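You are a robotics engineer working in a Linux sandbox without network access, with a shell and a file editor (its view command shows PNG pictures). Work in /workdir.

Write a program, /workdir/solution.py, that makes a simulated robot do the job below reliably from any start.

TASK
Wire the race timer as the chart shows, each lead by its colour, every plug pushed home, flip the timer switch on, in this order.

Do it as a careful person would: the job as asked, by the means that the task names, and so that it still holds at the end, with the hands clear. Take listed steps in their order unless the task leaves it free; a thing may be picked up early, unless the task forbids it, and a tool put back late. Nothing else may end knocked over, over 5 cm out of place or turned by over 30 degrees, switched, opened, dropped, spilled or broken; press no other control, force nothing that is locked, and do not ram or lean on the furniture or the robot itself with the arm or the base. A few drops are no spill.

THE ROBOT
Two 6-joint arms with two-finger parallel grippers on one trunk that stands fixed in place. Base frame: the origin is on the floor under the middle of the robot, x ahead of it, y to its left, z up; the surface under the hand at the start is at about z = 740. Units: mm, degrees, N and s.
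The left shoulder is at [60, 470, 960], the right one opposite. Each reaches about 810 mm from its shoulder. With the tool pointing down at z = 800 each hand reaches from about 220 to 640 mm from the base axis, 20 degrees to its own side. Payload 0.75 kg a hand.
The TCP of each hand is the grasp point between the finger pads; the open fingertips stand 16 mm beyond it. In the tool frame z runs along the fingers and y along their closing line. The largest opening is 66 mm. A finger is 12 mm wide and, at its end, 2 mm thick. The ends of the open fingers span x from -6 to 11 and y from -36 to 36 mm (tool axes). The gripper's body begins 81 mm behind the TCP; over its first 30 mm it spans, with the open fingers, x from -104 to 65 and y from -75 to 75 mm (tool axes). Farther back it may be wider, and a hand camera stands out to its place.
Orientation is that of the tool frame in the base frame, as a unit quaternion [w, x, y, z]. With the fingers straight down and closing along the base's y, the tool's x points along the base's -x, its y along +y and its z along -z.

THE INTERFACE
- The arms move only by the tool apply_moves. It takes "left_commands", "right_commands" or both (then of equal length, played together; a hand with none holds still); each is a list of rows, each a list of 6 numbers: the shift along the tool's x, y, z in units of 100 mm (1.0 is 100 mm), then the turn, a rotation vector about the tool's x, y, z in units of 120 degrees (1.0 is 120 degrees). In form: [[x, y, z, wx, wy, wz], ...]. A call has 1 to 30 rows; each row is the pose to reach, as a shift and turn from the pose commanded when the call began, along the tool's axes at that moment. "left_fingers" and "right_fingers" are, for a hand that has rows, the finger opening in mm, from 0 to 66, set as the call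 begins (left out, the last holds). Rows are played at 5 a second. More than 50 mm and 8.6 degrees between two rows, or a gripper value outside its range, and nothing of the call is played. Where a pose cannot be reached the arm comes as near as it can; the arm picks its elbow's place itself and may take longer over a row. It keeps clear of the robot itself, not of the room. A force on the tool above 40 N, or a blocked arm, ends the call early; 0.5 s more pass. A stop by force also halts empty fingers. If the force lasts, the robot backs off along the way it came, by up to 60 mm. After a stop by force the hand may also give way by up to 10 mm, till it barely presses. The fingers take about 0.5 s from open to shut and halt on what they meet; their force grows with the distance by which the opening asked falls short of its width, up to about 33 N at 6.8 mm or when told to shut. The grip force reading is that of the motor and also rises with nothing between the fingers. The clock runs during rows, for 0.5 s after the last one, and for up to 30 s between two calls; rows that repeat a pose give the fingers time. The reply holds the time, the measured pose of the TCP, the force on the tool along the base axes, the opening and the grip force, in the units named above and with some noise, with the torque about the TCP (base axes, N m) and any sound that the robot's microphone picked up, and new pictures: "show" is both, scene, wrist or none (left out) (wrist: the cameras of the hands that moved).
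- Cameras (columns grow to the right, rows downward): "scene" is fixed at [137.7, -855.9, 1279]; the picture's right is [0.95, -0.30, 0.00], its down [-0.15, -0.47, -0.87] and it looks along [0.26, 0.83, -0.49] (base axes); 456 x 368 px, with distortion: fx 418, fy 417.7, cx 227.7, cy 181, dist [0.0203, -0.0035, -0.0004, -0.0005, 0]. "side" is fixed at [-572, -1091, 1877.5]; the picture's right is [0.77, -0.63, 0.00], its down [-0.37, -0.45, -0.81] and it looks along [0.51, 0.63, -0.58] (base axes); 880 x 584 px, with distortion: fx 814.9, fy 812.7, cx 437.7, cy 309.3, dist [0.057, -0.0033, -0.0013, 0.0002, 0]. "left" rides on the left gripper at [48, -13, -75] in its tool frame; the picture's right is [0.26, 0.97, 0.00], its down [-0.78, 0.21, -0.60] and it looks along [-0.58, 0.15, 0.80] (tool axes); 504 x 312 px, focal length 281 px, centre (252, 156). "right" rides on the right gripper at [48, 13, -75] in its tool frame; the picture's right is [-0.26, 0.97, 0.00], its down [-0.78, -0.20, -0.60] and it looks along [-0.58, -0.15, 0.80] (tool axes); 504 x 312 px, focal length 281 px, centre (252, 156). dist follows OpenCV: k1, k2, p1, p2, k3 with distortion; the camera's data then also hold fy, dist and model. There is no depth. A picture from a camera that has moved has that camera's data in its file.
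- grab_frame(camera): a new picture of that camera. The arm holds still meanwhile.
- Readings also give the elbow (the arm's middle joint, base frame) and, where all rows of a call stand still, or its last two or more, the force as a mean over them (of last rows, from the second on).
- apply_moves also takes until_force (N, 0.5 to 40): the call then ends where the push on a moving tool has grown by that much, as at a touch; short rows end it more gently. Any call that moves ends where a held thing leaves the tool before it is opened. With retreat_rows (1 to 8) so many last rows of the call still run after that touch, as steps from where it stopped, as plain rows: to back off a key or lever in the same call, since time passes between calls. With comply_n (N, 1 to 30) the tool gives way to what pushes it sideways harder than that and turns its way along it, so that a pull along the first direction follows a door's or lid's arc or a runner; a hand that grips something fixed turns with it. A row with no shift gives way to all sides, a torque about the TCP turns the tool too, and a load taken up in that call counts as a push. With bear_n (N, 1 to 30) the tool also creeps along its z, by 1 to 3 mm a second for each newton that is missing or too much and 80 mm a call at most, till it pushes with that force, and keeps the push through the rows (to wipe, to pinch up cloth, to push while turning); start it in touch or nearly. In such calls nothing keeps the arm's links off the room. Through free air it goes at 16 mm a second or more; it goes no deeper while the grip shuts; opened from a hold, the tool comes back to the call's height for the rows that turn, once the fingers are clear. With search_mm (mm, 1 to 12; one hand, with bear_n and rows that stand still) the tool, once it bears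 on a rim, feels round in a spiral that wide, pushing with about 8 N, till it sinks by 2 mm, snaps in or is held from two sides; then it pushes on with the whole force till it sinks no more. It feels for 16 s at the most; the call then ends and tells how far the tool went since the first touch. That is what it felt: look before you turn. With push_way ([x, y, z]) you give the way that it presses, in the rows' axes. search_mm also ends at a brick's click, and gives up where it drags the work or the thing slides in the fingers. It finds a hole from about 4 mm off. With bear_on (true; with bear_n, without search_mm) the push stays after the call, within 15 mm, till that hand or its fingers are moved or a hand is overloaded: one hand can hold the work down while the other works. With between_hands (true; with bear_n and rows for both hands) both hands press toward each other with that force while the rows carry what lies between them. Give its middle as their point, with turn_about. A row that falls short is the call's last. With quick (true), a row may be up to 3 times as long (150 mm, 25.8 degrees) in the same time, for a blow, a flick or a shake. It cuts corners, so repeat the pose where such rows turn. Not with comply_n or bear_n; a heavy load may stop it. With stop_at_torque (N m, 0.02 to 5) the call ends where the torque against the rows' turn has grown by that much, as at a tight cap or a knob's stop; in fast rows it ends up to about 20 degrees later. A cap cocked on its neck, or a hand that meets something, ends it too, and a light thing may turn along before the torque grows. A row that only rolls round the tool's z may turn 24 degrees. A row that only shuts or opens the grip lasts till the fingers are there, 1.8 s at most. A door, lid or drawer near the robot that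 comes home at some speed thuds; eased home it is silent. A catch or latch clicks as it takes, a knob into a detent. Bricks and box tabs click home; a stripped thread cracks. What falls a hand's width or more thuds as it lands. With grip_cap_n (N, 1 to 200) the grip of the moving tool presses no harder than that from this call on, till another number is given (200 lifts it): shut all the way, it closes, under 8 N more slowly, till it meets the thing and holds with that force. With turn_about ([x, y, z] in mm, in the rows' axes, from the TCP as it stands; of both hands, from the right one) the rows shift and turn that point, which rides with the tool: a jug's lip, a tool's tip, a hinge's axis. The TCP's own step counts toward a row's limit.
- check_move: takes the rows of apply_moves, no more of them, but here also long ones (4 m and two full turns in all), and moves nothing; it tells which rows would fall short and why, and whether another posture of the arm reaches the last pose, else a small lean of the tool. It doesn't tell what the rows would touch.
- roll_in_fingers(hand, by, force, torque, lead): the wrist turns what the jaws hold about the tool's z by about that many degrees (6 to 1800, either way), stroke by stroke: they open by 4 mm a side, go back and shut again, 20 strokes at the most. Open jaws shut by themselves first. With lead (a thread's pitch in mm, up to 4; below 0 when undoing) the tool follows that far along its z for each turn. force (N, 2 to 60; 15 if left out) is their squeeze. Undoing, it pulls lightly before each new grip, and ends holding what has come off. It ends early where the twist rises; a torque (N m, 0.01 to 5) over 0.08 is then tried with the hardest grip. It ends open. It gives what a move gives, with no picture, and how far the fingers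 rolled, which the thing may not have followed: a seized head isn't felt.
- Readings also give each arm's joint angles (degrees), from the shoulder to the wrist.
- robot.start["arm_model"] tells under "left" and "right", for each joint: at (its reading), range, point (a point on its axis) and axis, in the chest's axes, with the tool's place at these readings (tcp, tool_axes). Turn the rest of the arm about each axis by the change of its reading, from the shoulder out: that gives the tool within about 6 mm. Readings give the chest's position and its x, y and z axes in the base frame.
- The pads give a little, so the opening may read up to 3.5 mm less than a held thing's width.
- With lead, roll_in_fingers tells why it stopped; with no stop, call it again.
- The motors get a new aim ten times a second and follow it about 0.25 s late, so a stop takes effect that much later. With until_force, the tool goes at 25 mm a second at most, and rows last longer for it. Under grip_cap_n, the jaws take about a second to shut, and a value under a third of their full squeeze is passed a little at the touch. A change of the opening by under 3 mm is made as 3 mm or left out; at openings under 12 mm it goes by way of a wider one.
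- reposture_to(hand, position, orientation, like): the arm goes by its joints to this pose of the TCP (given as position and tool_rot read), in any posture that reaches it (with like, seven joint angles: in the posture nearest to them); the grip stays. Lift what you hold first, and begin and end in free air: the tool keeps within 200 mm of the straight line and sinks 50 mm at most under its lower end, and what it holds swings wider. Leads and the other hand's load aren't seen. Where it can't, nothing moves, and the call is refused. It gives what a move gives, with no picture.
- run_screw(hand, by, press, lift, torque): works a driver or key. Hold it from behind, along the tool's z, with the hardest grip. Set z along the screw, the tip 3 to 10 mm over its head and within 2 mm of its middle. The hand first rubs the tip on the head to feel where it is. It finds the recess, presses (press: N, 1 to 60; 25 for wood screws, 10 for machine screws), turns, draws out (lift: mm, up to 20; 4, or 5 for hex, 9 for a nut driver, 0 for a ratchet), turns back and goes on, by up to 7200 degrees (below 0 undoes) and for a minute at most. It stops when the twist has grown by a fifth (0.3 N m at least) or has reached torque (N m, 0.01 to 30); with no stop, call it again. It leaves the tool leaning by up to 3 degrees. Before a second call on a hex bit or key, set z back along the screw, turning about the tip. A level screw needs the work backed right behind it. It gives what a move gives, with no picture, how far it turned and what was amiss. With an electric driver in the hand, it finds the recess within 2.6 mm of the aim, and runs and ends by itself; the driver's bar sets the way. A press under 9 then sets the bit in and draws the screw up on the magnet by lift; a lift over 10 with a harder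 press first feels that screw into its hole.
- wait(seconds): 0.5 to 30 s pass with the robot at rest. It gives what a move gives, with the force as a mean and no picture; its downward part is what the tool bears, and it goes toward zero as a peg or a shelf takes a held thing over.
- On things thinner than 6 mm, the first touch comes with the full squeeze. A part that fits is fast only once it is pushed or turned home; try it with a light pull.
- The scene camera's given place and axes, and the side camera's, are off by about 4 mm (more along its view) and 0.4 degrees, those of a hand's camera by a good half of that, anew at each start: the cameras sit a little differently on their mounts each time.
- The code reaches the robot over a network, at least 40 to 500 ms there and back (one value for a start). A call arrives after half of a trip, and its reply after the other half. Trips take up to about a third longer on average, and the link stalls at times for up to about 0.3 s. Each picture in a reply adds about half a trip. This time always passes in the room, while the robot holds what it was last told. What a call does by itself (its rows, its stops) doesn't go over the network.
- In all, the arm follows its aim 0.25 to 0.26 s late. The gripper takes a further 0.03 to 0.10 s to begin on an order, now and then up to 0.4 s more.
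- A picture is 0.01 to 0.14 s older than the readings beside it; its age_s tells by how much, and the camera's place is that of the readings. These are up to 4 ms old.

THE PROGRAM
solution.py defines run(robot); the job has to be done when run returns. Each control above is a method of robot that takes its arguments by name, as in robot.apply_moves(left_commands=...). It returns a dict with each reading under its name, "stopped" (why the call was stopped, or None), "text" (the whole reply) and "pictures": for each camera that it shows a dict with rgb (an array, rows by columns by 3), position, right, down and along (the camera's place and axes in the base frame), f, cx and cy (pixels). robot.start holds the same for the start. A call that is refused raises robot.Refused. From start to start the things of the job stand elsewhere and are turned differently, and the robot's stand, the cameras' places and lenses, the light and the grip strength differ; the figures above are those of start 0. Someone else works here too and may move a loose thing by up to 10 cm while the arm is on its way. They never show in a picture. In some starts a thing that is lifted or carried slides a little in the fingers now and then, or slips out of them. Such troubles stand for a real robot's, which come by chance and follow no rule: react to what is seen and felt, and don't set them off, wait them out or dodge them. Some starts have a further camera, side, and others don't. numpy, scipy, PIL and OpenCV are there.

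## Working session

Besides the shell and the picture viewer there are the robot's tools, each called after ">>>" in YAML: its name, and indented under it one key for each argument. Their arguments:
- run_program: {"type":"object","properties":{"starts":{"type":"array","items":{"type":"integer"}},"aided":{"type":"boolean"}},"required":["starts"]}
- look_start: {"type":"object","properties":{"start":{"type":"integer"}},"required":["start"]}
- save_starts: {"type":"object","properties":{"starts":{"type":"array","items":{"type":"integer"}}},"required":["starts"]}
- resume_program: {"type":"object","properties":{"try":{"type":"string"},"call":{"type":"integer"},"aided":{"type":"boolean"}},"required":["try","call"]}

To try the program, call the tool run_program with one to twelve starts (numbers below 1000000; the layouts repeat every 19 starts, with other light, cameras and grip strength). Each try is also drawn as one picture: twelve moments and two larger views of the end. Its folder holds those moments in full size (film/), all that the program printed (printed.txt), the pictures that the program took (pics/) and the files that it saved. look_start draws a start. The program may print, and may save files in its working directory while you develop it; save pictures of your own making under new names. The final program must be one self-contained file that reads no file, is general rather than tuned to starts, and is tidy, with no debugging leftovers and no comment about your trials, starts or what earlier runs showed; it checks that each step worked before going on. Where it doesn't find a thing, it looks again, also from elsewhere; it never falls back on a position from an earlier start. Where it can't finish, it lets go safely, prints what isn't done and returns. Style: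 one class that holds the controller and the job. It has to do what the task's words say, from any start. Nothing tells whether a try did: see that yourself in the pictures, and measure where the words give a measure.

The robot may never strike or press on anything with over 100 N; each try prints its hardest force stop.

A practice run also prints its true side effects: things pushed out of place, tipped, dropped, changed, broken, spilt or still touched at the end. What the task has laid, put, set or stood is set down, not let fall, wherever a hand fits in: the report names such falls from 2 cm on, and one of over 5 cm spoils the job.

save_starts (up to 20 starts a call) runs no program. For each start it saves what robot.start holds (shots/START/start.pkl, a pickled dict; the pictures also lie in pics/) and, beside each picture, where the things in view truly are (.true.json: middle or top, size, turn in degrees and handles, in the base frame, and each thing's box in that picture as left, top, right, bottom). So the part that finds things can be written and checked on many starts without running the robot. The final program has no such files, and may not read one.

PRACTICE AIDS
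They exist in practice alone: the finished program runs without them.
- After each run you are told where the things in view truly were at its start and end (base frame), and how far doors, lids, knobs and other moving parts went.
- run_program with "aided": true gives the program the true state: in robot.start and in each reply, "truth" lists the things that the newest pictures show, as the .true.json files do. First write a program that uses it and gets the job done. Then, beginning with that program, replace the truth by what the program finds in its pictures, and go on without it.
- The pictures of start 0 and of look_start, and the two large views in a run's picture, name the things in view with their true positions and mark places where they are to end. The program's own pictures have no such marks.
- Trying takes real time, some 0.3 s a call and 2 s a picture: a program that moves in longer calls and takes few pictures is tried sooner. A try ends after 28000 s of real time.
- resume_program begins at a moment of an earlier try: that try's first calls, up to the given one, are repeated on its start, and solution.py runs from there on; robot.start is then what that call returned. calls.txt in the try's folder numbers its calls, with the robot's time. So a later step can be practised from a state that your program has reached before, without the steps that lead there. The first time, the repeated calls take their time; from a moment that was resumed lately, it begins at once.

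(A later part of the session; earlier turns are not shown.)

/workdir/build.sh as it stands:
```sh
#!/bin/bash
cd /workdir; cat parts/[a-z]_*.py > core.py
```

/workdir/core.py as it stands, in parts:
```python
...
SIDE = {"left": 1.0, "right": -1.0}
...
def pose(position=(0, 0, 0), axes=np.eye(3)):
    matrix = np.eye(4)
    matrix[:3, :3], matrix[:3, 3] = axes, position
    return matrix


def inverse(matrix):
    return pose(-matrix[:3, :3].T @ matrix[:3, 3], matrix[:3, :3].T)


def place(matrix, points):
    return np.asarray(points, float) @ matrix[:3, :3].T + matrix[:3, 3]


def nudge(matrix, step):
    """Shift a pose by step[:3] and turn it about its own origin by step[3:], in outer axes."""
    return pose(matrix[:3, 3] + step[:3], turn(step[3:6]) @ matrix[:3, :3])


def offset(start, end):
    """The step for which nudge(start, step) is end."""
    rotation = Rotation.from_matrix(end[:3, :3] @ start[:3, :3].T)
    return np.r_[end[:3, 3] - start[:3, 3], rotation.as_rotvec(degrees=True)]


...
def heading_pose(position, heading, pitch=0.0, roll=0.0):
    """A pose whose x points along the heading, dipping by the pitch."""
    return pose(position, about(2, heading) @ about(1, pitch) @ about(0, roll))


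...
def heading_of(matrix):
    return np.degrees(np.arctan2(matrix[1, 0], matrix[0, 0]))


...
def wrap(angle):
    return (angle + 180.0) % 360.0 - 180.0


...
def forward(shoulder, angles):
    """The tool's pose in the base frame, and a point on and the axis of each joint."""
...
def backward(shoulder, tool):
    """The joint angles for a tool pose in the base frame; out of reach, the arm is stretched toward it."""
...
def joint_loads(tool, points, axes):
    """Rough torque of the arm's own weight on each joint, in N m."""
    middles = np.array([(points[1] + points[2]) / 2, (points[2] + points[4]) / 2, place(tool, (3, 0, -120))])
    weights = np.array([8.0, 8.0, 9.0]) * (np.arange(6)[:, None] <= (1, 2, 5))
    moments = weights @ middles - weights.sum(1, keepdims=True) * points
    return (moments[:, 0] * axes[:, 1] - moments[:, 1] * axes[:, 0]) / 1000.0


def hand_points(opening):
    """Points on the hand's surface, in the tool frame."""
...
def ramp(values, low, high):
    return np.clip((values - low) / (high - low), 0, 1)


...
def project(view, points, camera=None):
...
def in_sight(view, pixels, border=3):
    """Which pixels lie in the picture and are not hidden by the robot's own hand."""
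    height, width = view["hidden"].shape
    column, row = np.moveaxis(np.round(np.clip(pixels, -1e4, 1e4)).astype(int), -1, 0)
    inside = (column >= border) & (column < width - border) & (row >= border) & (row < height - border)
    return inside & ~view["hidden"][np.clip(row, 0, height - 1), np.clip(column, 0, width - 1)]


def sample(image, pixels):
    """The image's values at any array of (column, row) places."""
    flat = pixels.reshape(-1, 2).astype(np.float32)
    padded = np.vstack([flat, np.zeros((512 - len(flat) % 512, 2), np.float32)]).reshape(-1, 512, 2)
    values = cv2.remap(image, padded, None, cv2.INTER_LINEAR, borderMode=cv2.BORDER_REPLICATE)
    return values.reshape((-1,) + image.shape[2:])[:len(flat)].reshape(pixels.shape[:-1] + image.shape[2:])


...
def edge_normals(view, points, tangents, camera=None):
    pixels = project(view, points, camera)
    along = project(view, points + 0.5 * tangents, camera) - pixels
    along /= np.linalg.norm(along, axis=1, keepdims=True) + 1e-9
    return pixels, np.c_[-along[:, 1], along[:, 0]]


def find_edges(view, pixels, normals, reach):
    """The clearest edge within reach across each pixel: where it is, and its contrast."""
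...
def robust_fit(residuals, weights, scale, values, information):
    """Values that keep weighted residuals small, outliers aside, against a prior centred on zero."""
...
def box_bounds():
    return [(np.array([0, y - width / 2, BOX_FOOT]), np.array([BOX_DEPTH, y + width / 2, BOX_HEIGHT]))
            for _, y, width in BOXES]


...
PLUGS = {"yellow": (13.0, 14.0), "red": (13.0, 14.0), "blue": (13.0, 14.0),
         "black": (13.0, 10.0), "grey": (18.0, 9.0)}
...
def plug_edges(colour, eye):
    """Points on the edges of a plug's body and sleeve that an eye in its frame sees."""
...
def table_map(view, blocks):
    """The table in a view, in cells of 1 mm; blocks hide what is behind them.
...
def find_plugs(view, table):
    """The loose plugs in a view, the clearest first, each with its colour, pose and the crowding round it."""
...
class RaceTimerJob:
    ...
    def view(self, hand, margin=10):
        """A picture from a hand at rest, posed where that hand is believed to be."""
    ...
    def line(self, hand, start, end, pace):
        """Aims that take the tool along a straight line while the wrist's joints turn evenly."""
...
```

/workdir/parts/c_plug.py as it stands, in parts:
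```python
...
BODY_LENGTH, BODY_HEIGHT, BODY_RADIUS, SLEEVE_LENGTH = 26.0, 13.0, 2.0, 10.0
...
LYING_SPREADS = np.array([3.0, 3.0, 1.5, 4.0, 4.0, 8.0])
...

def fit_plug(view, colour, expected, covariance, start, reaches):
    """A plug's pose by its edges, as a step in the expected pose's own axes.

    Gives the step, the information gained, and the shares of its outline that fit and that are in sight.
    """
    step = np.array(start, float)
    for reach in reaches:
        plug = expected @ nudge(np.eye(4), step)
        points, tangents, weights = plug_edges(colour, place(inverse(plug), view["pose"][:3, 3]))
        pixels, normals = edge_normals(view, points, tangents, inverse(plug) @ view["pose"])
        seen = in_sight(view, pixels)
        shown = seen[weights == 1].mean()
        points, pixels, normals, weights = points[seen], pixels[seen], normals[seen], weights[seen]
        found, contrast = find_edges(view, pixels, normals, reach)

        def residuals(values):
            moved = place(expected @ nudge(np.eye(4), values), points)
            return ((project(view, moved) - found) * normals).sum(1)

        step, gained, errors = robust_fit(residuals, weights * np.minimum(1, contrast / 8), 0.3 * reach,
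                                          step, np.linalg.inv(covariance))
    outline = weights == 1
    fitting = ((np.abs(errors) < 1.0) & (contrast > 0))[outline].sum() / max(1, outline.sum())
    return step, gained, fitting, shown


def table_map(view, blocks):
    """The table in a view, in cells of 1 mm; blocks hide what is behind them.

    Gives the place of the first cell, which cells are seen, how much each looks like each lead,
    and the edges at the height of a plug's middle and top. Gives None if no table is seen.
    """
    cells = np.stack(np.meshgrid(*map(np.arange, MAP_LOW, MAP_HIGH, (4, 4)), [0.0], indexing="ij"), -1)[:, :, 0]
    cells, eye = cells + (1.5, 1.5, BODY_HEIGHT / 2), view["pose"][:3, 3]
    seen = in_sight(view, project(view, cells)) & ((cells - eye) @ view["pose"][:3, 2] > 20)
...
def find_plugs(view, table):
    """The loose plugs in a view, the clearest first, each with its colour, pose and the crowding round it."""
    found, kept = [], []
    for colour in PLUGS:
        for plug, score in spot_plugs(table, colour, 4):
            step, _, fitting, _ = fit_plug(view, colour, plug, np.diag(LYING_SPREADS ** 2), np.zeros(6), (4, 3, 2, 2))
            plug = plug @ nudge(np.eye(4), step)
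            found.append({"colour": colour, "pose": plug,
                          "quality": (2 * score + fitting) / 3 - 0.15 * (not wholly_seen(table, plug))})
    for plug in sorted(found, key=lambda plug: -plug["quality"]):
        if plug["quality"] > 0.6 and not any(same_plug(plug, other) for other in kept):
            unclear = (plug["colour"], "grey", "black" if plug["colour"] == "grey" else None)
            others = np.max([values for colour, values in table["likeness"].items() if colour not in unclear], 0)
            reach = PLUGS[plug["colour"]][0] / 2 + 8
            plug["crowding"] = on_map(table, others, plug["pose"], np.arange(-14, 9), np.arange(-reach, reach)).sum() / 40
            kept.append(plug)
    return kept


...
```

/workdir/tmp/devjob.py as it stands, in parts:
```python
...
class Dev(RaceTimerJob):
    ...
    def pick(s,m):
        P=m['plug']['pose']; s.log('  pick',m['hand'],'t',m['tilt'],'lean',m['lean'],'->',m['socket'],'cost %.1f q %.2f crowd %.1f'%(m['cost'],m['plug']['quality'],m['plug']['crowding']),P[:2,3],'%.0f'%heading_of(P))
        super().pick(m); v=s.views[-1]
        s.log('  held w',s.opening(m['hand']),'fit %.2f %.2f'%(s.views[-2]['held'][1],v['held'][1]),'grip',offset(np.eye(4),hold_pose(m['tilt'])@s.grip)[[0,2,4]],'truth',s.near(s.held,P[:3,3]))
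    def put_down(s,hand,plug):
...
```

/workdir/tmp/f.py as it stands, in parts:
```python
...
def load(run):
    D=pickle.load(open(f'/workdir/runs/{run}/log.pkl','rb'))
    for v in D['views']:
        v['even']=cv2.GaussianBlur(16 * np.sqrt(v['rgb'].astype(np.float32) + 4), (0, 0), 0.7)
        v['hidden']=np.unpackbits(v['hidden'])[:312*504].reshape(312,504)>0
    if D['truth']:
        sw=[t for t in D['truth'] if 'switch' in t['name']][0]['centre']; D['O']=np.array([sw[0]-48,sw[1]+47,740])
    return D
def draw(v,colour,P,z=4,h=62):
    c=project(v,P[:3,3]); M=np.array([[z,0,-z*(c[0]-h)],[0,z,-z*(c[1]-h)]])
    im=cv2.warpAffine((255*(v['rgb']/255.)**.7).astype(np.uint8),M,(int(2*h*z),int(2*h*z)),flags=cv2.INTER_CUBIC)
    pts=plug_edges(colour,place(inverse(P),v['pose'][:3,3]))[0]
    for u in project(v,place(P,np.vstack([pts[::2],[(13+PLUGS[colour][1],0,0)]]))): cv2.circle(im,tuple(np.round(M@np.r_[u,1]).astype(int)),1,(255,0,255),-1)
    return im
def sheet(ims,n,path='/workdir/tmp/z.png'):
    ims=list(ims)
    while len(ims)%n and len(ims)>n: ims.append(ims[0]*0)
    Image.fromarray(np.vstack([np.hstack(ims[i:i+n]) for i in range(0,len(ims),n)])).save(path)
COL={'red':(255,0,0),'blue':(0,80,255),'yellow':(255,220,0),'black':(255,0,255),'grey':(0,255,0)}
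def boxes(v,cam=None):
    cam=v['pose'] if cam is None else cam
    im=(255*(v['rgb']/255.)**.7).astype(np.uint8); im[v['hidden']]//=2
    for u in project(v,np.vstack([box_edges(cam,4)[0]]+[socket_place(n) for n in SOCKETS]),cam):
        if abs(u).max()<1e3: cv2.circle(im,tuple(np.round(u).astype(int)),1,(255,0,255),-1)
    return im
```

```bash
cd /workdir/tmp; export OMP_NUM_THREADS=1 OPENBLAS_NUM_THREADS=1; cat > t6.py <<'E'
from f import *
run=sys.argv[1]; D=pickle.load(open(f'../runs/{run}/log.pkl','rb'))
for rng in sys.argv[2:]:
    a,b=map(int,rng.split('-'))
    for h,aim,rd,T,r,n in D['calls']:
        if a<=n<=b:
            sh=np.array([60,470*SIDE[h],960.]); q=backward(sh,rd); low=place(T,hand_points(r[h+'_gripper_width']))[:,2].min()
            print(n,h[0],'T',T[:3,3],'low %.1f'%low,'aim',offset(rd,aim)[:3],'dq',(backward(sh,aim)-q)[:5],'q',q[:5].round(),'F',r[h+'_force'],'w',r[h+'_gripper_width'],r['stopped'] and 'STOP' or '')
    print()
E
python t6.py 016_start0 42-62 156-161 165-172 201-206 210-221 | sed 's/\.\([] ]\)/\1/g; s/  */ /g'
```

```text
42 r T [-180 -171 97.8] low 80.0 aim [1 2.4 3.3] dq [ 0.2 -0.3 -0.3 -0.2 -0.1] q [50 31 98 14 46] F [2.4, 2.5, -1.2] w 66.1 
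44 r T [-193.3 -128.8 36.1] low 18.5 aim [-1.4 0.6 -5.1] dq [ 0.3 0.8 -0.4 -0.5 -0.1] q [55 42 95 17 37] F [0.3, 0.6, 1.8] w 30.0 
46 r T [-194.6 -127.5 13.6] low -4.0 aim [ -1.7 0.5 -11.7] dq [ 0.2 1.9 -0.7 0.1 -0.4] q [55 45 94 17 34] F [-4.6, -7.1, 20.3] w 23.9 
47 r T [-194.7 -127.3 13.7] low -3.9 aim [0 0 0] dq [0 0 0 0 0] q [55 45 94 17 34] F [0.4, -0.2, 4.8] w 11.8 STOP
48 r T [-197.8 -130.6 42.9] low 25.4 aim [2.5 3.3 7.9] dq [-0.1 -0.9 -0.2 0.1 0.1] q [55 41 95 15 39] F [0.6, 0.9, -3.7] w 12.9 
50 r T [-201.7 -4.5 62.6] low 45.0 aim [1.6 4.3 0.1] dq [-0.1 0.8 -1.5 0.5 0.7] q [67 52 69 1 44] F [-1.4, -3.7, 0.5] w 12.9 
51 r T [-201 1.3 16.8] low -0.9 aim [-1.1 -1.2 -5.2] dq [-0.1 0.6 -0 0.5 -0.1] q [67 57 68 0 39] F [0.3, 0.0, 2.0] w 12.9 
52 r T [-201.5 0.7 15.3] low -2.4 aim [-0.6 -0.6 -3.7] dq [-0.1 0.4 -0.1 0.6 -0.1] q [67 58 68 0 39] F [-0.5, 0.0, 1.3] w 25.8 
53 r T [-205.6 -5.3 64.9] low 47.4 aim [ 2.5 5.3 16.8] dq [-0.1 -1.4 -0.7 0.4 0.6] q [67 52 68 0 47] F [-0.1, -0.2, -2.4] w 25.8 
54 r T [-185.8 -433.9 229.7] low 212.4 aim [-3.1 -1.7 0.7] dq [ 0.3 -0.5 0.2 -0.5 0.8] q [ 21 -14 121 -5 63] F [3.0, 1.4, -0.4] w 25.8 
55 l T [-207.6 -39.6 102.9] low 84.9 aim [-3.2 -0.4 -1 ] dq [-0.2 -0.4 1 -0.3 -0.7] q [-69 65 35 10 97] F [-2.3, 9.0, 0.0] w 66.1 
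57 l T [-195.4 5.1 35.4] low 17.5 aim [-4.8 0.3 -3 ] dq [-0.4 0 0.6 -0.3 -0.4] q [-67 62 56 11 80] F [-0.2, 1.6, 2.0] w 30.0 
59 l T [-200.1 5.1 16.8] low -1.1 aim [ -5.4 0.2 -10.2] dq [-0.4 1 0.2 -0.5 -0.8] q [-67 63 56 11 78] F [-3.8, 7.4, 14.8] w 24.3 
60 l T [-202.4 4.9 16.7] low -1.2 aim [ -3.2 0.4 -10.1] dq [-0.2 0.9 0.3 -0.4 -1.1] q [-67 64 56 11 78] F [-5.0, 8.7, 15.4] w 11.8 
61 l T [-203.9 9.5 32.2] low 14.2 aim [-1.6 -4.1 11.3] dq [-0.2 -1.6 0.5 -0.4 -0.2] q [-67 62 56 11 81] F [2.3, -5.2, -2.9] w 11.8 

156 l T [-133 175.7 97.8] low 80.1 aim [-2.5 0.1 3.6] dq [-0.1 -0.8 0.3 -0.6 0.3] q [-46 26 106 14 41] F [3.1, -2.5, -2.3] w 65.7 
158 l T [-94.4 174.2 35.6] low 17.9 aim [-4.8 1.4 -5.8] dq [-0.3 0.7 0.2 -0.2 0.3] q [-42 38 102 15 32] F [1.1, -0.7, 2.5] w 29.6 
160 l T [-91.8 176.1 15.7] low -1.9 aim [ -6.1 2.1 -13.8] dq [-0.2 1.9 0.2 -0.2 -0.6] q [-41 41 101 17 30] F [-10.9, 8.5, 31.2] w 23.6 
161 l T [-91.3 175.4 15.8] low -1.8 aim [0 0 0] dq [0 0 0 0 0] q [-42 41 101 17 30] F [-0.4, 0.7, 3.7] w 17.1 STOP

165 l T [-136.8 177.3 97.6] low 79.7 aim [-0.7 -0.7 2.4] dq [-0.3 -0.5 0.3 0.5 -0.1] q [-48 24 110 23 37] F [3.2, -3.9, -1.1] w 65.4 
167 l T [-96.7 176.5 30.7] low 12.8 aim [-2 1.8 -4.4] dq [ 0 0.5 0.2 0.1 -0.1] q [-44 38 105 28 29] F [0.6, -0.6, 1.6] w 29.6 
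169 l T [-91.4 176.3 16.1] low -1.7 aim [ -4.3 2.2 -11.8] dq [ 0 1.6 0.2 -0.1 -0.9] q [-44 40 105 33 26] F [-9.4, 7.1, 25.6] w 22.0 
170 l T [-91 174.7 15.9] low -2.0 aim [ -4.7 3.8 -11.5] dq [ 0.1 1.4 0.3 -0.2 -0.7] q [-44 41 104 33 26] F [-7.0, 4.5, 23.7] w 11.8 
171 l T [-95.7 179.6 36 ] low 18.0 aim [ 0.4 -0.3 5.4] dq [ 0 -0.9 0.1 -0.4 0.3] q [-44 37 105 28 30] F [3.1, -3.1, -3.8] w 11.8 

201 l T [-205 69.8 95.1] low 77.1 aim [-1.3 -2.2 6.1] dq [-0.2 -0.7 -0.2 -0.2 0.5] q [-49 36 91 -26 56] F [3.4, -3.5, -2.2] w 66.1 
203 l T [-234.3 37 30.4] low 12.4 aim [-5.5 -0.3 -3 ] dq [-0.4 0.6 -0.2 -0.3 0.7] q [-55 45 92 -30 45] F [1.1, -0.9, 1.7] w 30.0 
205 l T [-232.2 30.8 29.6] low 11.6 aim [-11.8 2.1 -22.5] dq [-1.2 3 -0.1 -0.2 -0.9] q [-55 46 90 -31 45] F [-2.5, 13.1, 34.5] w 25.8 
206 l T [-234.1 29.3 30.7] low 12.8 aim [0 0 0] dq [0 0 0 0 0] q [-55 45 90 -32 45] F [0.5, -1.3, -1.0] w 2.3 STOP

210 l T [-68.9 250.3 98.3] low 80.3 aim [4.3 0.7 3.2] dq [ 0.1 -0.1 -0.6 0.8 0.1] q [-21 28 102 -18 44] F [-2.5, 0.5, -0.2] w 66.1 
212 l T [-52.3 206.6 33.1] low 15.4 aim [-1.3 1.4 -4.4] dq [ 0.1 0.6 -0 0.1 0 ] q [-26 41 96 -21 37] F [0.9, -0.1, 1.8] w 35.0 
214 l T [-47.8 210.2 16.5] low -1.1 aim [ -2.7 1.7 -10.7] dq [-0.1 1.5 -0.1 0.1 -0.5] q [-25 44 96 -22 34] F [-6.4, 5.9, 18.6] w 28.1 
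215 l T [-45.3 211.3 16.6] low -1.0 aim [ -5.2 0.7 -10.8] dq [-0.3 1.4 0.1 0.2 -0.3] q [-25 44 96 -22 34] F [-4.5, 4.1, 15.0] w 16.7 
216 l T [-53.5 212.1 36.2] low 18.5 aim [2.8 0.1 6.3] dq [ 0.1 -0.9 0.1 0.4 -0.1] q [-25 41 96 -19 39] F [3.2, -1.5, -3.1] w 16.7 
218 l T [-199.7 -38.3 55.3] low 37.9 aim [ 0.3 -3.5 -0.2] dq [ 0 0.5 -0.8 -0.6 0.1] q [-64 49 74 -2 46] F [-2.4, 5.3, 0.5] w 16.7 
219 l T [-195 -41.5 17.4] low -0.1 aim [ -4.4 1.9 -12.7] dq [-0.3 1.4 0.2 -0.4 -0.7] q [-63 54 74 -3 41] F [-3.9, 8.6, 15.6] w 16.7 
220 l T [-194.8 -41.9 17.5] low -0.0 aim [ -4.6 2.3 -12.8] dq [-0.3 1.4 0.1 -0.3 -0.5] q [-63 54 74 -3 41] F [1.4, -2.2, 0.6] w 30.8 
221 l T [-199.3 -33.5 60.8] low 43.5 aim [ 0.2 -5.4 13.4] dq [-0.1 -1.4 -0.1 -0.4 -0.2] q [-64 49 73 -2 49] F [0.8, -1.6, -3.9] w 30.8 
```

```bash
cd /workdir/tmp; export OMP_NUM_THREADS=1 OPENBLAS_NUM_THREADS=1; cat > t7.py <<'E'
from f import *
import glob
runs=['016_start0','016_start3','016_start21']+[f'015_start{k}' for k in (21,22,24,27,30,31,37)]
W,H=360,240; ims=[np.full((H,W,3),255,np.uint8) for _ in range(6)]
cols=[(255,0,0),(0,160,0),(0,0,255)]+[(150,150,150)]*7
for ri,run in reversed(list(enumerate(runs))):
    D=pickle.load(open(f'../runs/{run}/log.pkl','rb'))
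    for h,aim,rd,T,r,n in D['calls']:
        if r['stopped'] or T[2,3]<28 or (T[0,3]>-34 and T[2,3]<62): continue
        sh=np.array([60,470*SIDE[h],960.]); q=backward(sh,rd); dq=backward(sh,aim)-q; L=joint_loads(*forward(sh,q))
        for j in range(6):
            s=[1,14,9,1.5,1.5,1][j]
            x=abs(L[j])/s if j not in (0,5) else np.random.rand()
            cv2.circle(ims[j],(int(x*W*.95),int(H/2-dq[j]*(np.sign(L[j]) if j in(3,4) else 1)*45)),2,cols[ri],-1)
for im in ims:
    for k in (-2,-1,0,1,2): cv2.line(im,(0,H//2-45*k),(W,H//2-45*k),(200,200,200) if k else (0,0,0))
    cv2.rectangle(im,(0,0),(W-1,H-1),(0,0,0))
sheet(ims,3)
E
python t7.py; grep -n "^47\|^161\|^ *47 \|^ *161 " ../runs/016_start0/calls.txt | cut -c1-400; python - <<'E'
import pickle
D=pickle.load(open('/workdir/runs/016_start0/log.pkl','rb'))
for h,aim,rd,T,r,n in D['calls']:
    if n in (47,161,206,79): print(n,r['stopped'],r.get('stops so far'))
E
```

```text
47:47 88.8 s apply_moves
161:161 274.7 s apply_moves
47 stopped in row 1 (right hand): the force on the tool passed its limit at 40 N (the readings are from after the stop); the commanded pose is now the measured one 1, the hardest at 40 N
79 stopped in row 3 (left hand): the force on the tool passed its limit at 40 N (the readings are from after the stop); the commanded pose is now the measured one 2, the hardest at 40 N
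161 stopped in row 1 (left hand): the force on the tool passed its limit at 40 N (the readings are from after the stop); the commanded pose is now the measured one 6, the hardest at 41 N
206 stopped in row 1 (left hand): the force on the tool passed its limit at 54 N (the readings are from after the stop); the commanded pose is now the measured one 7, the hardest at 54 N
```

View /workdir/tmp/z.png

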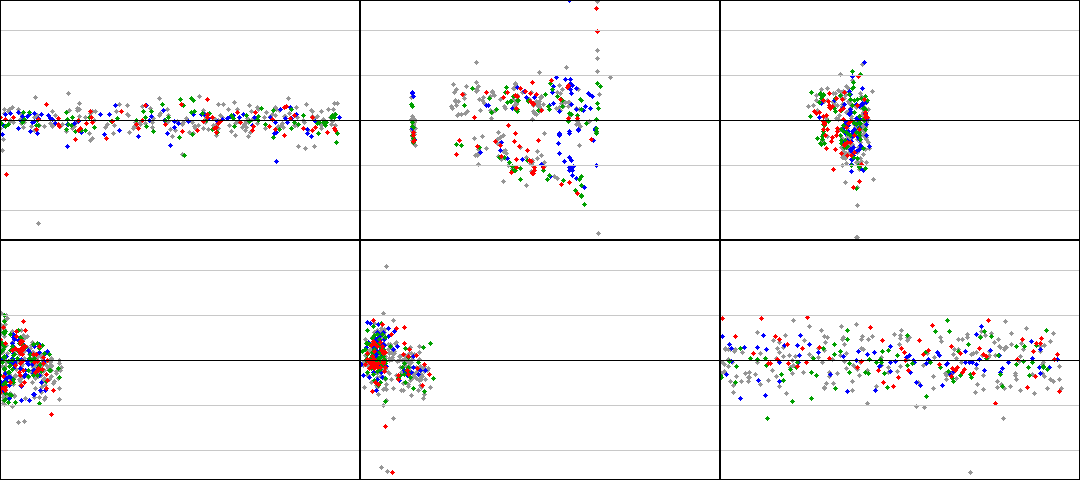

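```bash
cd /workdir/tmp; export OMP_NUM_THREADS=1 OPENBLAS_NUM_THREADS=1; cat > t8.py <<'E'
from f import *
ims=[]
for run in sys.argv[1:]:
    D=load(run)
    for i,v in enumerate(D['views']):
        if v['tag']=='pick' and 'held' in v and v['open']>20:
            P,fit=v['held']; T=v['truth']
            c=min([(np.linalg.norm(np.array(t['centre'])-D['O']-P[:3,3]),t) for t in T if t['name'].endswith('plug')],key=lambda a:a[0])[1]
            col=c['name'].split()[0]; mid=place(P,((PLUGS[col][1]-10)/2,0,0)); e=P[:3,:3].T@(mid-(np.array(c['centre'])-D['O']))
            print(run,i,col,'fit %.2f'%fit,'z %.1f'%P[2,3],'err(along,side,z)',e,'dyaw %.1f'%wrap(heading_of(P)-c['yaw']-90),'pitch %.1f'%np.degrees(np.arcsin(P[2,0])),c['tilt'])
            im=draw(v,col,P,3,50); cv2.putText(im,f'{run[4:]} {i}',(2,14),0,.5,(255,0,255)); ims.append(im)
sheet(ims,5)
E
python t8.py 016_start0 016_start3 016_start21; grep -v sight ../runs/016_start21/trace.txt | cut -c1-200
```

```text
016_start0 21 black fit 1.00 z -1.4 err(along,side,z) [ 3.9 -1.5 -7.4] dyaw 0.5 pitch 0.4 90
016_start0 24 black fit 0.77 z 0.7 err(along,side,z) [ 7.3 -0.5 -5.4] dyaw 0.6 pitch 0.9 90
016_start0 38 black fit 1.00 z -1.0 err(along,side,z) [ 4.5  0.1 -8.1] dyaw -0.7 pitch 1.1 88
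016_start0 40 black fit 0.98 z -0.2 err(along,side,z) [ 4.9 -1.  -7.3] dyaw 0.4 pitch 1.4 88
016_start0 48 black fit 0.98 z 1.4 err(along,side,z) [ 6.   2.7 -4.8] dyaw -0.1 pitch 0.5 90
016_start0 50 grey fit 0.81 z 1.8 err(along,side,z) [ 4.3  2.  -4.4] dyaw -0.5 pitch 3.3 90
016_start3 21 grey fit 0.75 z 5.9 err(along,side,z) [ 5.2  1.8 -0.1] dyaw 1.2 pitch -0.7 90
016_start3 24 grey fit 0.80 z 3.5 err(along,side,z) [-0.3  0.7 -2.5] dyaw 0.1 pitch 1.9 90
016_start3 32 grey fit 0.87 z 3.8 err(along,side,z) [-0.2 -0.5 -3.2] dyaw -0.5 pitch -0.2 90
016_start3 40 yellow fit 1.00 z 8.2 err(along,side,z) [-2.   0.3  2.1] dyaw 0.5 pitch -0.3 90
016_start3 55 yellow fit 0.98 z 2.9 err(along,side,z) [ 1.8 -0.3 -3.1] dyaw 1.0 pitch 0.1 90
016_start21 21 black fit 1.00 z -1.3 err(along,side,z) [ 4.1 -1.9 -7.2] dyaw 0.1 pitch -1.7 90
016_start21 25 black fit 1.00 z -0.7 err(along,side,z) [ 1.4  0.8 -6.7] dyaw -0.4 pitch -2.1 90
016_start21 37 black fit 0.98 z 1.5 err(along,side,z) [ 5.4  2.  -4.6] dyaw -0.1 pitch -0.6 90
016_start21 39 black fit 1.00 z 2.3 err(along,side,z) [ 3.1  2.1 -3.7] dyaw -0.3 pitch -1.7 90
[72 #41 v19] [75, 71, 81, 67, 0, 79, 82, 66, 39, 75, 65, 76, 78, 75, 79, 67, 70, 69] [array([-2.1,  1.4,  2.9]), array([ 0.1, -1.5,  2.7])]
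[72 #41 v19] STEP 1 black
[72 #41 v19]   pick right t 8 lean 0 -> None cost 7.1 q 0.97 crowd 0.0 [-178.4 -168. ] 82
[88 #49 v22]   held w 12.0 fit 1.00 0.88 grip [-1.4  1.9 -0.5] truth (array([-183., -171.,   28.]), -9.0, 90)
[100 #53 v22]   put [-200.   40.] 87
[100 #53 v22] STEP 2 black
[100 #53 v22]   pick left t 14 lean 0 -> battery cost 1.1 q 0.80 crowd 0.0 [-200.   40.] 87
[108 #56 v23]   SETBACK the black plug is not where it was seen
[112 #59 v23] STEP 3 black
[112 #59 v23]   pick left t 8 lean 0 -> battery cost 3.6 q 0.80 crowd 0.0 [-200.   40.] 87
[124 #67 v26]   held w 12.0 fit 1.00 0.83 grip [-3.8 -1.8 -0.1] truth (array([-204.,   43.,   17.]), -3.0, 91)
[124 #67 v26]   draw [-207.8 -244.9] [array([-200. ,   45.6]), array([-200. ,  214.9])] -> [-204.3  -70.1]
[137 #72 v28]    felt 3.4
[151 #83 v28]    push 0:1.5 4:1.8 8:3.1 11:4.6 14:5.7 16:6.4 18:6.5 21:6.4 24:6.6 28:6.3 None
[163 #90 v29]    push 0:1.5 4:1.7 8:1.8 None
[182 #104 v30]    push 0:2.0 4:2.9 8:4.2 11:5.0 14:6.8 16:7.9 18:8.4 21:8.4 24:8.7 28:8.4 None
[194 #111 v31]    push 0:1.9 4:2.0 8:2.1 None
[213 #125 v32]    push 0:2.5 4:2.5 8:4.0 11:5.8 14:6.3 16:7.2 18:7.4 21:7.9 24:8.3 28:8.4 None
[234 #140 v33]    push 0:2.5 4:2.7 8:2.8 11:2.9 14:2.8 16:2.9 18:2.9 21:3.1 24:3.1 28:4.4 32:11.3 None
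[237 #143 v34]   IN battery (array([-24. ,  22.1, -34. ]), 24.0, 90)
[237 #143 v34] STEP 4 black
[243 #146 v35]   pick left t 20 lean 0 -> timer power cost 2.4 q 0.81 crowd 0.0 [-224.7   20.3] -121
[261 #153 v37]   SETBACK the fingers shut to 0.0 mm on the black plug
[266 #156 v37] STEP 5 black
[266 #156 v37]   pick left t 14 lean 0 -> timer power cost 2.6 q 0.98 crowd 0.0 [-224.9   18.9] -122
[277 #164 v40]   held w 12.9 fit 1.00 0.38 grip [0. 0. 0.] truth (array([-223.,   19.,    6.]), 148.0, 90)
[303 #175 v44]   SETBACK the plug did not touch the box below the timer power socket
[312 #180 v44]   put [-95.  81.] -0
[312 #180 v44] STEP 6 black
[312 #180 v44]   pick left t 20 lean 0 -> timer power cost 0.0 q 0.80 crowd 0.0 [-95.  81.] -0
[314 #182 v45]   SETBACK the black plug is not where it was seen
```

View /workdir/tmp/z.png

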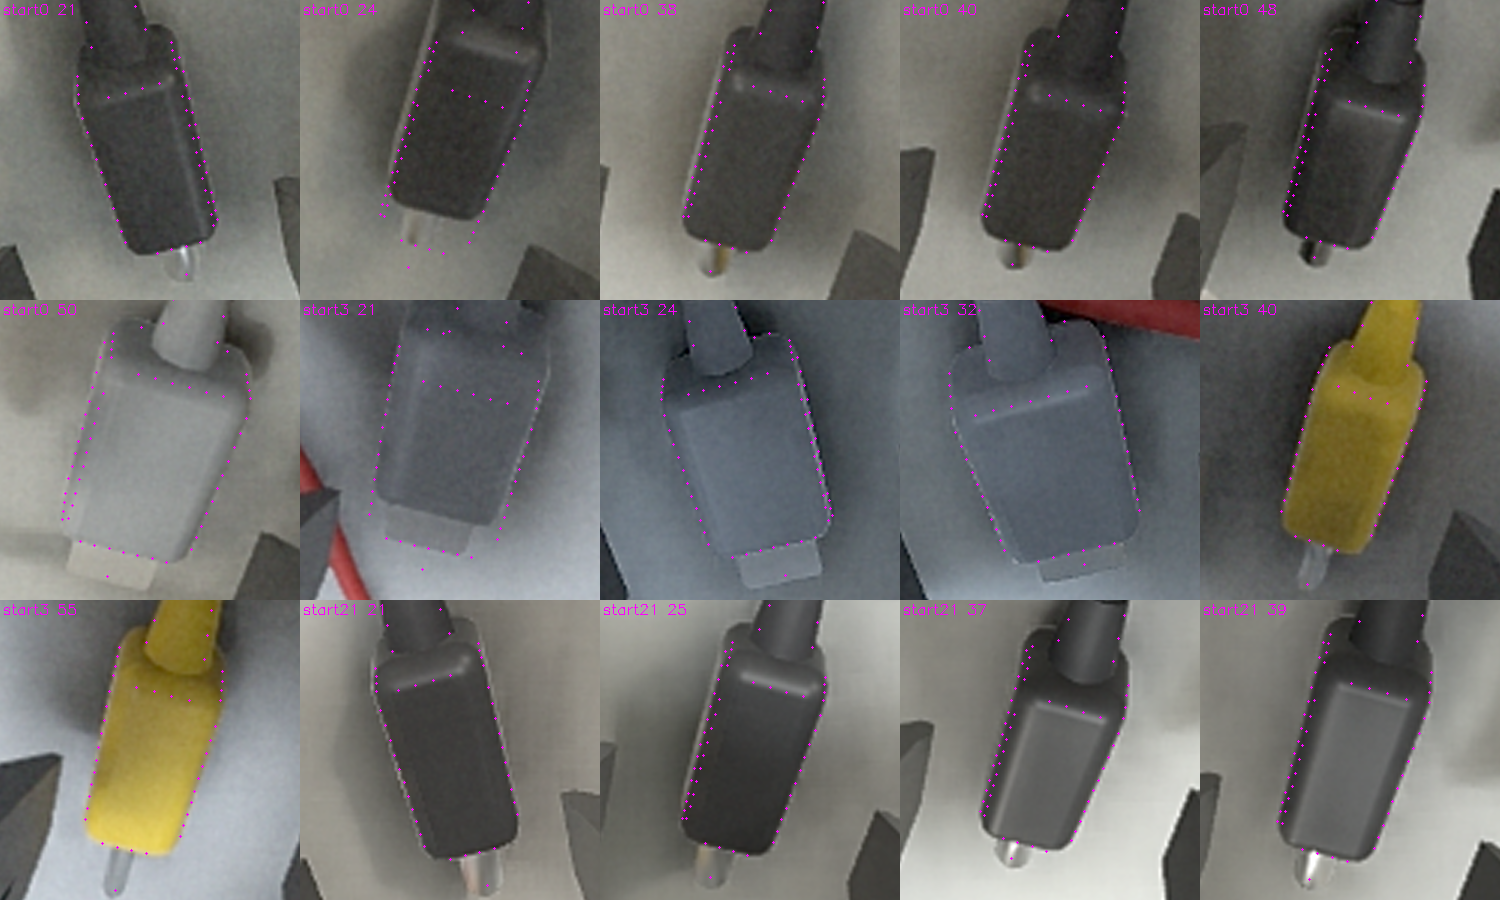

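```bash
cd /workdir/tmp; export OMP_NUM_THREADS=1 OPENBLAS_NUM_THREADS=1; cat > t9.py <<'E'
from f import *
ims=[]
for run,i in (('016_start21',23),('016_start21',45),('016_start3',60)):
    D=load(run); v=D['views'][i]
    t=table_map(v,box_bounds()); pl=find_plugs(v,t)
    print(run,i,v['tag'],[(p['colour'],p['pose'][:2,3],round(heading_of(p['pose'])),round(p['quality'],2)) for p in pl])
    print('  truth',[(np.array(c['centre'])-D['O'],c['yaw']+90) for c in v['truth'] if c['name']=='black plug'])
    im=boxes(v)
    for p in pl:
        for u in project(v,place(p['pose'],plug_edges(p['colour'],place(inverse(p['pose']),v['pose'][:3,3]))[0])): cv2.circle(im,tuple(np.round(u).astype(int)),0,COL[p['colour']],-1)
    ims.append(im)
sheet(ims,3)
E
python t9.py
```

```text
016_start21 23 look [('black', array([-198.9,   36. ]), -90, np.float64(0.65)), ('yellow', array([-129.9,  192.9]), 84, np.float64(0.6))]
  truth [(array([-199.,   39.,    6.]), 88.0), (array([-207., -233.,    6.]), -87.0)]
016_start21 45 look [('yellow', array([-128.9,  175.6]), 97, np.float64(0.86)), ('black', array([-132.4,  142.3]), -78, np.float64(0.81))]
  truth [(array([-24., 197.,   7.]), 24.0), (array([-223.,   19.,    6.]), 238.0)]
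016_start3 60 look [('grey', array([-232.8,  -33.5]), -93, np.float64(0.66))]
  truth [(array([-232.,  -32.,    6.]), 96.0), (array([-202., -304.,    6.]), -84.0)]
```

View /workdir/tmp/z.png

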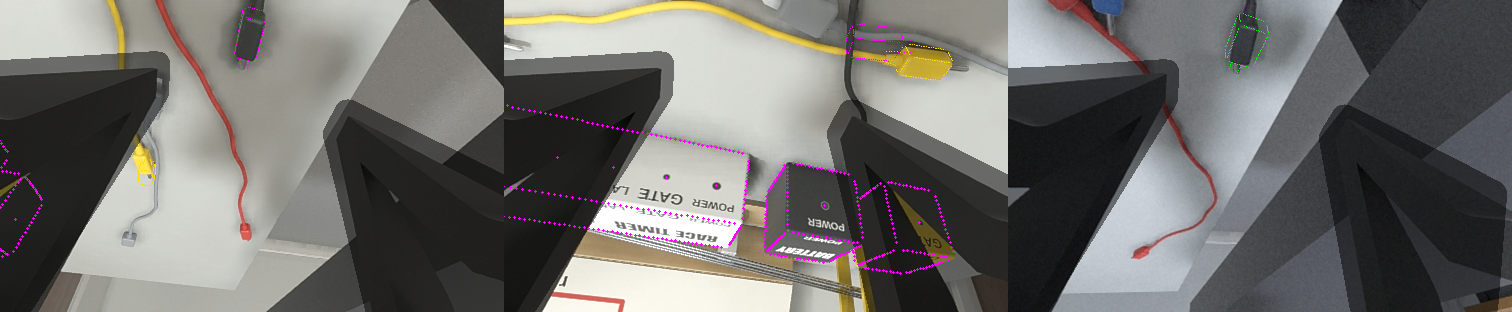

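```bash
cd /workdir/tmp; export OMP_NUM_THREADS=1 OPENBLAS_NUM_THREADS=1; cat > t10.py <<'E'
from f import *
ims=[]
for run in ('016_start0','016_start3','016_start21'):
    D=load(run)
    S=np.array([48,-47,76.]); c=[]
    for i,v in enumerate(D['views']):
        u=project(v,S)
        if in_sight(v,u[None],20)[0] and (S-v['pose'][:3,3])@v['pose'][:3,2]>0: c.append((np.linalg.norm(S-v['pose'][:3,3]),i,u))
    c.sort(key=lambda a:a[0])
    for d,i,u in c[:2]:
        v=D['views'][i]; z=4;h=60; M=np.array([[z,0,-z*(u[0]-h)],[0,z,-z*(u[1]-h*.7)]])
        im=cv2.warpAffine((255*(v['rgb']/255.)**.8).astype(np.uint8),M,(int(2*h*z),int(1.4*h*z)),flags=cv2.INTER_CUBIC); ims.append(im); print(run,i,d,v['hand'],v['pose'][:3,3])
    print([t for t in D['truth'] if 'switch' in t['name']])
sheet(ims,3)
E
python t10.py
```

```text
016_start0 12 253.47642876058495 right [-162.1 -144.9  178.6]
016_start0 11 273.2740297678248 right [-191.4  -43.3  207.8]
[{'name': 'timer switch', 'centre': [528.0, -12.0, 816.0], 'moves': 'slides', 'axis': [0.0, -1.0, 0.0], 'now': 0.0, 'shut_open': [0.0, 15.0]}]
016_start3 12 251.71575368844367 right [-160.9 -143.7  177.9]
016_start3 11 274.0814161016814 right [-192.6  -38.8  206.9]
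[{'name': 'timer switch', 'centre': [528.0, -12.0, 816.0], 'moves': 'slides', 'axis': [0.0, -1.0, 0.0], 'now': 0.0, 'shut_open': [0.0, 15.0]}]
016_start21 12 254.62652273145042 right [-162.8 -145.1  179.7]
016_start21 2 266.7764658962671 left [-166.6   46.8  203.8]
[{'name': 'timer switch', 'centre': [578.0, -62.0, 816.0], 'moves': 'slides', 'axis': [0.0, -1.0, 0.0], 'now': 0.0, 'shut_open': [0.0, 15.0]}]
```

View /workdir/tmp/z.png

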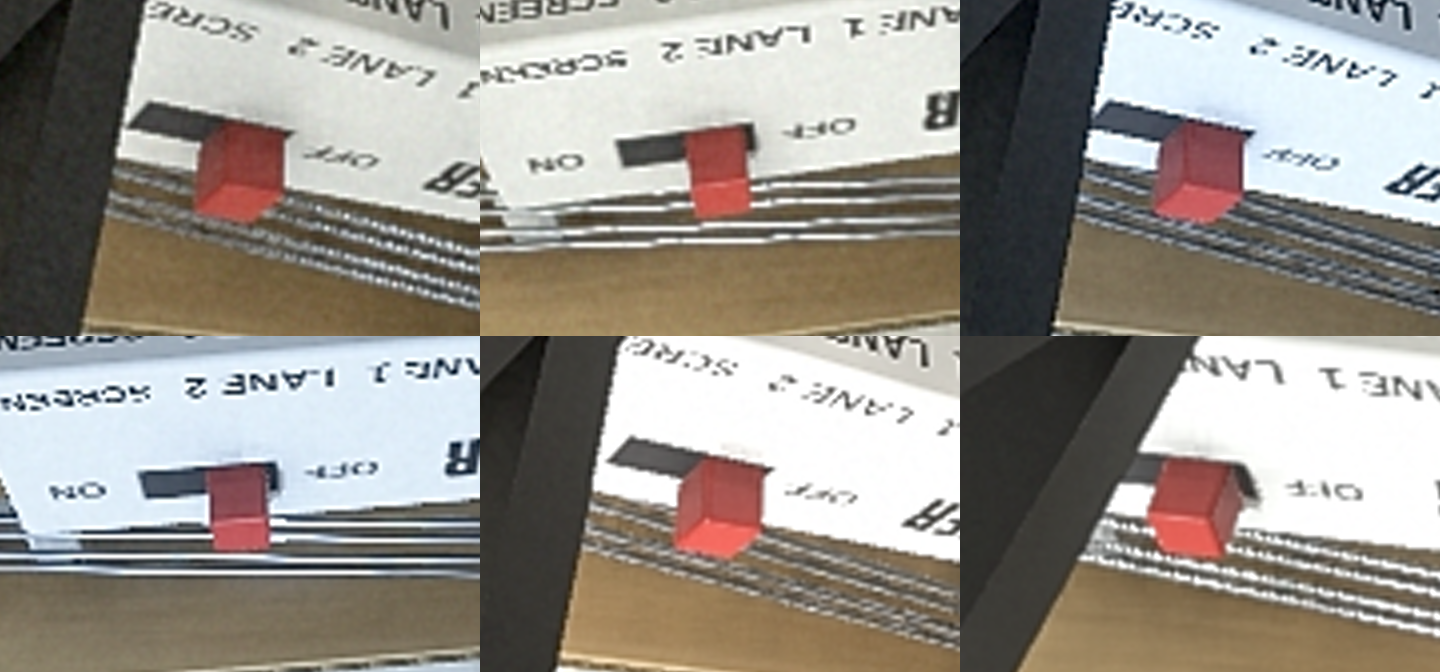

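```bash
cd /workdir; python - <<'E'
import re
p='parts/c_plug.py'; s=open(p).read()
a=s.index('def fit_plug('); b=s.index('def table_map(')
s=s[:a]+'''def search_plug(view, colour, expected, spreads):
    """The shift of a plug, in its own axes, that lays its edges best on the picture's."""
    camera = inverse(expected) @ view["pose"]
    points, tangents, weights = plug_edges(colour, camera[:3, 3])
    weights = weights * np.where(tangents[:, 0] == 1, 1, 2)
    normals = edge_normals(view, points, tangents, camera)[1]
    ranges = [0.8 * np.arange(-int(3 * spread), int(3 * spread) + 1) for spread in spreads]
    shifts = np.reshape(np.meshgrid(*ranges), (3, -1)).T
    pixels = project(view, points + shifts[:, None], camera)
    soft = cv2.GaussianBlur(view["even"], (0, 0), 0.8)
    contrast = np.linalg.norm(sample(soft, pixels + 1.7 * normals) - sample(soft, pixels - 1.7 * normals), axis=2)
    clearness = np.where(in_sight(view, pixels), ramp(contrast, 2, 30) ** 0.5, 0.3) @ weights / weights.sum()
    return shifts[np.argmax(clearness - 0.008 * ((shifts / spreads) ** 2).sum(1))]


def fit_plug(view, colour, expected, spreads, shift=(0, 0, 0)):
    """A plug's pose by its edges, and the share of its outline that fits.

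    A glossy side mirrors the table, so that the body looks narrower than it is: its width is fitted too.
    """
    def marks(values, points):
        swell = np.outer(np.clip(points[:, 1] / 5, -1, 1) * (abs(points[:, 0]) < BODY_LENGTH / 2 - 1), (0, values[6], 0))
        return place(expected @ nudge(np.eye(4), values), points + swell)

    step = np.r_[shift, np.zeros(4)]
    for reach in (4, 3, 2, 2):
        plug = expected @ nudge(np.eye(4), step)
        points, tangents, weights = plug_edges(colour, place(inverse(plug), view["pose"][:3, 3]))
        pixels, normals = edge_normals(view, marks(step, points), tangents @ plug[:3, :3].T)
        seen = in_sight(view, pixels)
        points, pixels, normals, weights = points[seen], pixels[seen], normals[seen], weights[seen]
        found, contrast = find_edges(view, pixels, normals, reach)
        step, _, errors = robust_fit(lambda values: ((project(view, marks(values, points)) - found) * normals).sum(1),
                                     0.6 * weights * np.minimum(1, contrast / 8), 0.3 * reach,
                                     step, np.diag(np.r_[spreads, 0.4] ** -2))
    outline = weights == 1
    fitting = ((np.abs(errors) < 1.0) & (contrast > 0))[outline].sum() / max(20, outline.sum())
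    return expected @ nudge(np.eye(4), step), fitting


def measure_plug(view, colour, expected, spreads):
    """Search for a plug near where it is expected, then fit it."""
    return fit_plug(view, colour, expected, spreads, search_plug(view, colour, expected, spreads[:3]))


'''+s[b:]
s=s.replace('''            step, _, fitting, _ = fit_plug(view, colour, plug, np.diag(LYING_SPREADS ** 2), np.zeros(6), (4, 3, 2, 2))
            plug = plug @ nudge(np.eye(4), step)
''','''            plug, fitting = fit_plug(view, colour, plug, LYING_SPREADS)
''')
open(p,'w').write(s)
E
./build.sh; cd tmp; export OMP_NUM_THREADS=1 OPENBLAS_NUM_THREADS=1; cat > t8.py <<'E'
from f import *
ims=[]; rng=np.random.default_rng(0)
for run in sys.argv[1:]:
    D=load(run)
    for i,v in enumerate(D['views']):
        if v['tag']=='pick' and 'held' in v and v['open']>20:
            P,fit=v['held']; T=v['truth']
            c=min([(np.linalg.norm(np.array(t['centre'])-D['O']-P[:3,3]),t) for t in T if t['name'].endswith('plug')],key=lambda a:a[0])[1]
            col=c['name'].split()[0]; TP=heading_pose(np.array(c['centre'])-D['O'],c['yaw']+90); TP=TP@pose((-(PLUGS[col][1]-10)/2,0,0)); TP[2,3]=6.5
            R=[]; t=time.time()
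            for k in range(8):
                P,fit=measure_plug(v,col,TP@nudge(np.eye(4),rng.normal(size=6)*(3.5,3,0,0,0,2.5)),(4,3.5,0.3,3,3,4)); R.append(np.r_[offset(np.eye(4),inverse(TP)@P),fit*10])
            R=np.array(R); print(run[4:],i,col,np.median(R,0),'maxdev',np.abs(R-np.median(R,0)).max(0)[[0,1,5,6]],'%.2f'%((time.time()-t)/8))
            im=draw(v,col,P,3,50); cv2.putText(im,f'{run[4:]} {i}',(2,14),0,.5,(255,0,255)); ims.append(im)
sheet(ims,5)
E
python t8.py 016_start0 016_start3 016_start21
```

```text
start0 21 black [-2.8 -0.8 -0.  -0.4  0.   0.3  8.5] maxdev [0.1 1.1 0.8 1.2] 0.04
start0 24 black [-4.  -1.6 -0.1 -0.8  1.6  1.7  9.2] maxdev [0.5 1.5 3.3 2.1] 0.04
start0 38 black [-1.4 -0.6 -0.   2.2  1.   0.1  9.4] maxdev [0.1 0.  0.1 0.2] 0.03
start0 40 black [-1.7 -1.6 -0.1  2.5  1.   1.1  9.7] maxdev [0.1 0.  0.2 0.2] 0.02
start0 48 black [ 0.6  2.2 -0.   2.1  0.6  0.4  9.8] maxdev [0.8 0.  0.6 1.1] 0.02
start0 50 grey [ 1.1  1.2 -0.1  1.2  1.2 -0.2  8.9] maxdev [0.1 0.  0.1 0.1] 0.03
start3 21 grey [-1.1  1.8 -0.   1.1  1.9 -0.   8.2] maxdev [5.6 1.9 4.2 0.7] 0.02
start3 24 grey [-2.   1.1 -0.1 -0.3  1.4  0.3  7.6] maxdev [0.1 0.  0.2 0.4] 0.02
start3 32 grey [-3.1 -0.1 -0.  -0.2  1.3 -0.3  8.3] maxdev [0.2 0.  0.3 0.4] 0.02
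start3 40 yellow [-0.5  0.3 -0.  -0.1  0.2  0.6 10. ] maxdev [0.1 0.  0.2 0. ] 0.02
start3 55 yellow [-1.4 -0.6 -0.  -0.2  0.7  0.8  9.8] maxdev [0.2 0.  0.2 0.2] 0.02
start21 21 black [-1.5 -1.4 -0.  -1.2  0.1  0.1  8.8] maxdev [0.1 0.9 0.5 0.8] 0.02
start21 25 black [-4.   0.1 -0.1  2.3  1.   0.1  9.2] maxdev [0.  0.3 0.8 2.4] 0.02
start21 37 black [-0.2  1.4 -0.   2.2  1.   0.6 10. ] maxdev [0.1 0.  0.2 0.2] 0.02
start21 39 black [-0.5  1.7 -0.   1.8  0.6 -0.   9.8] maxdev [0.1 0.  0.1 0. ] 0.02
```

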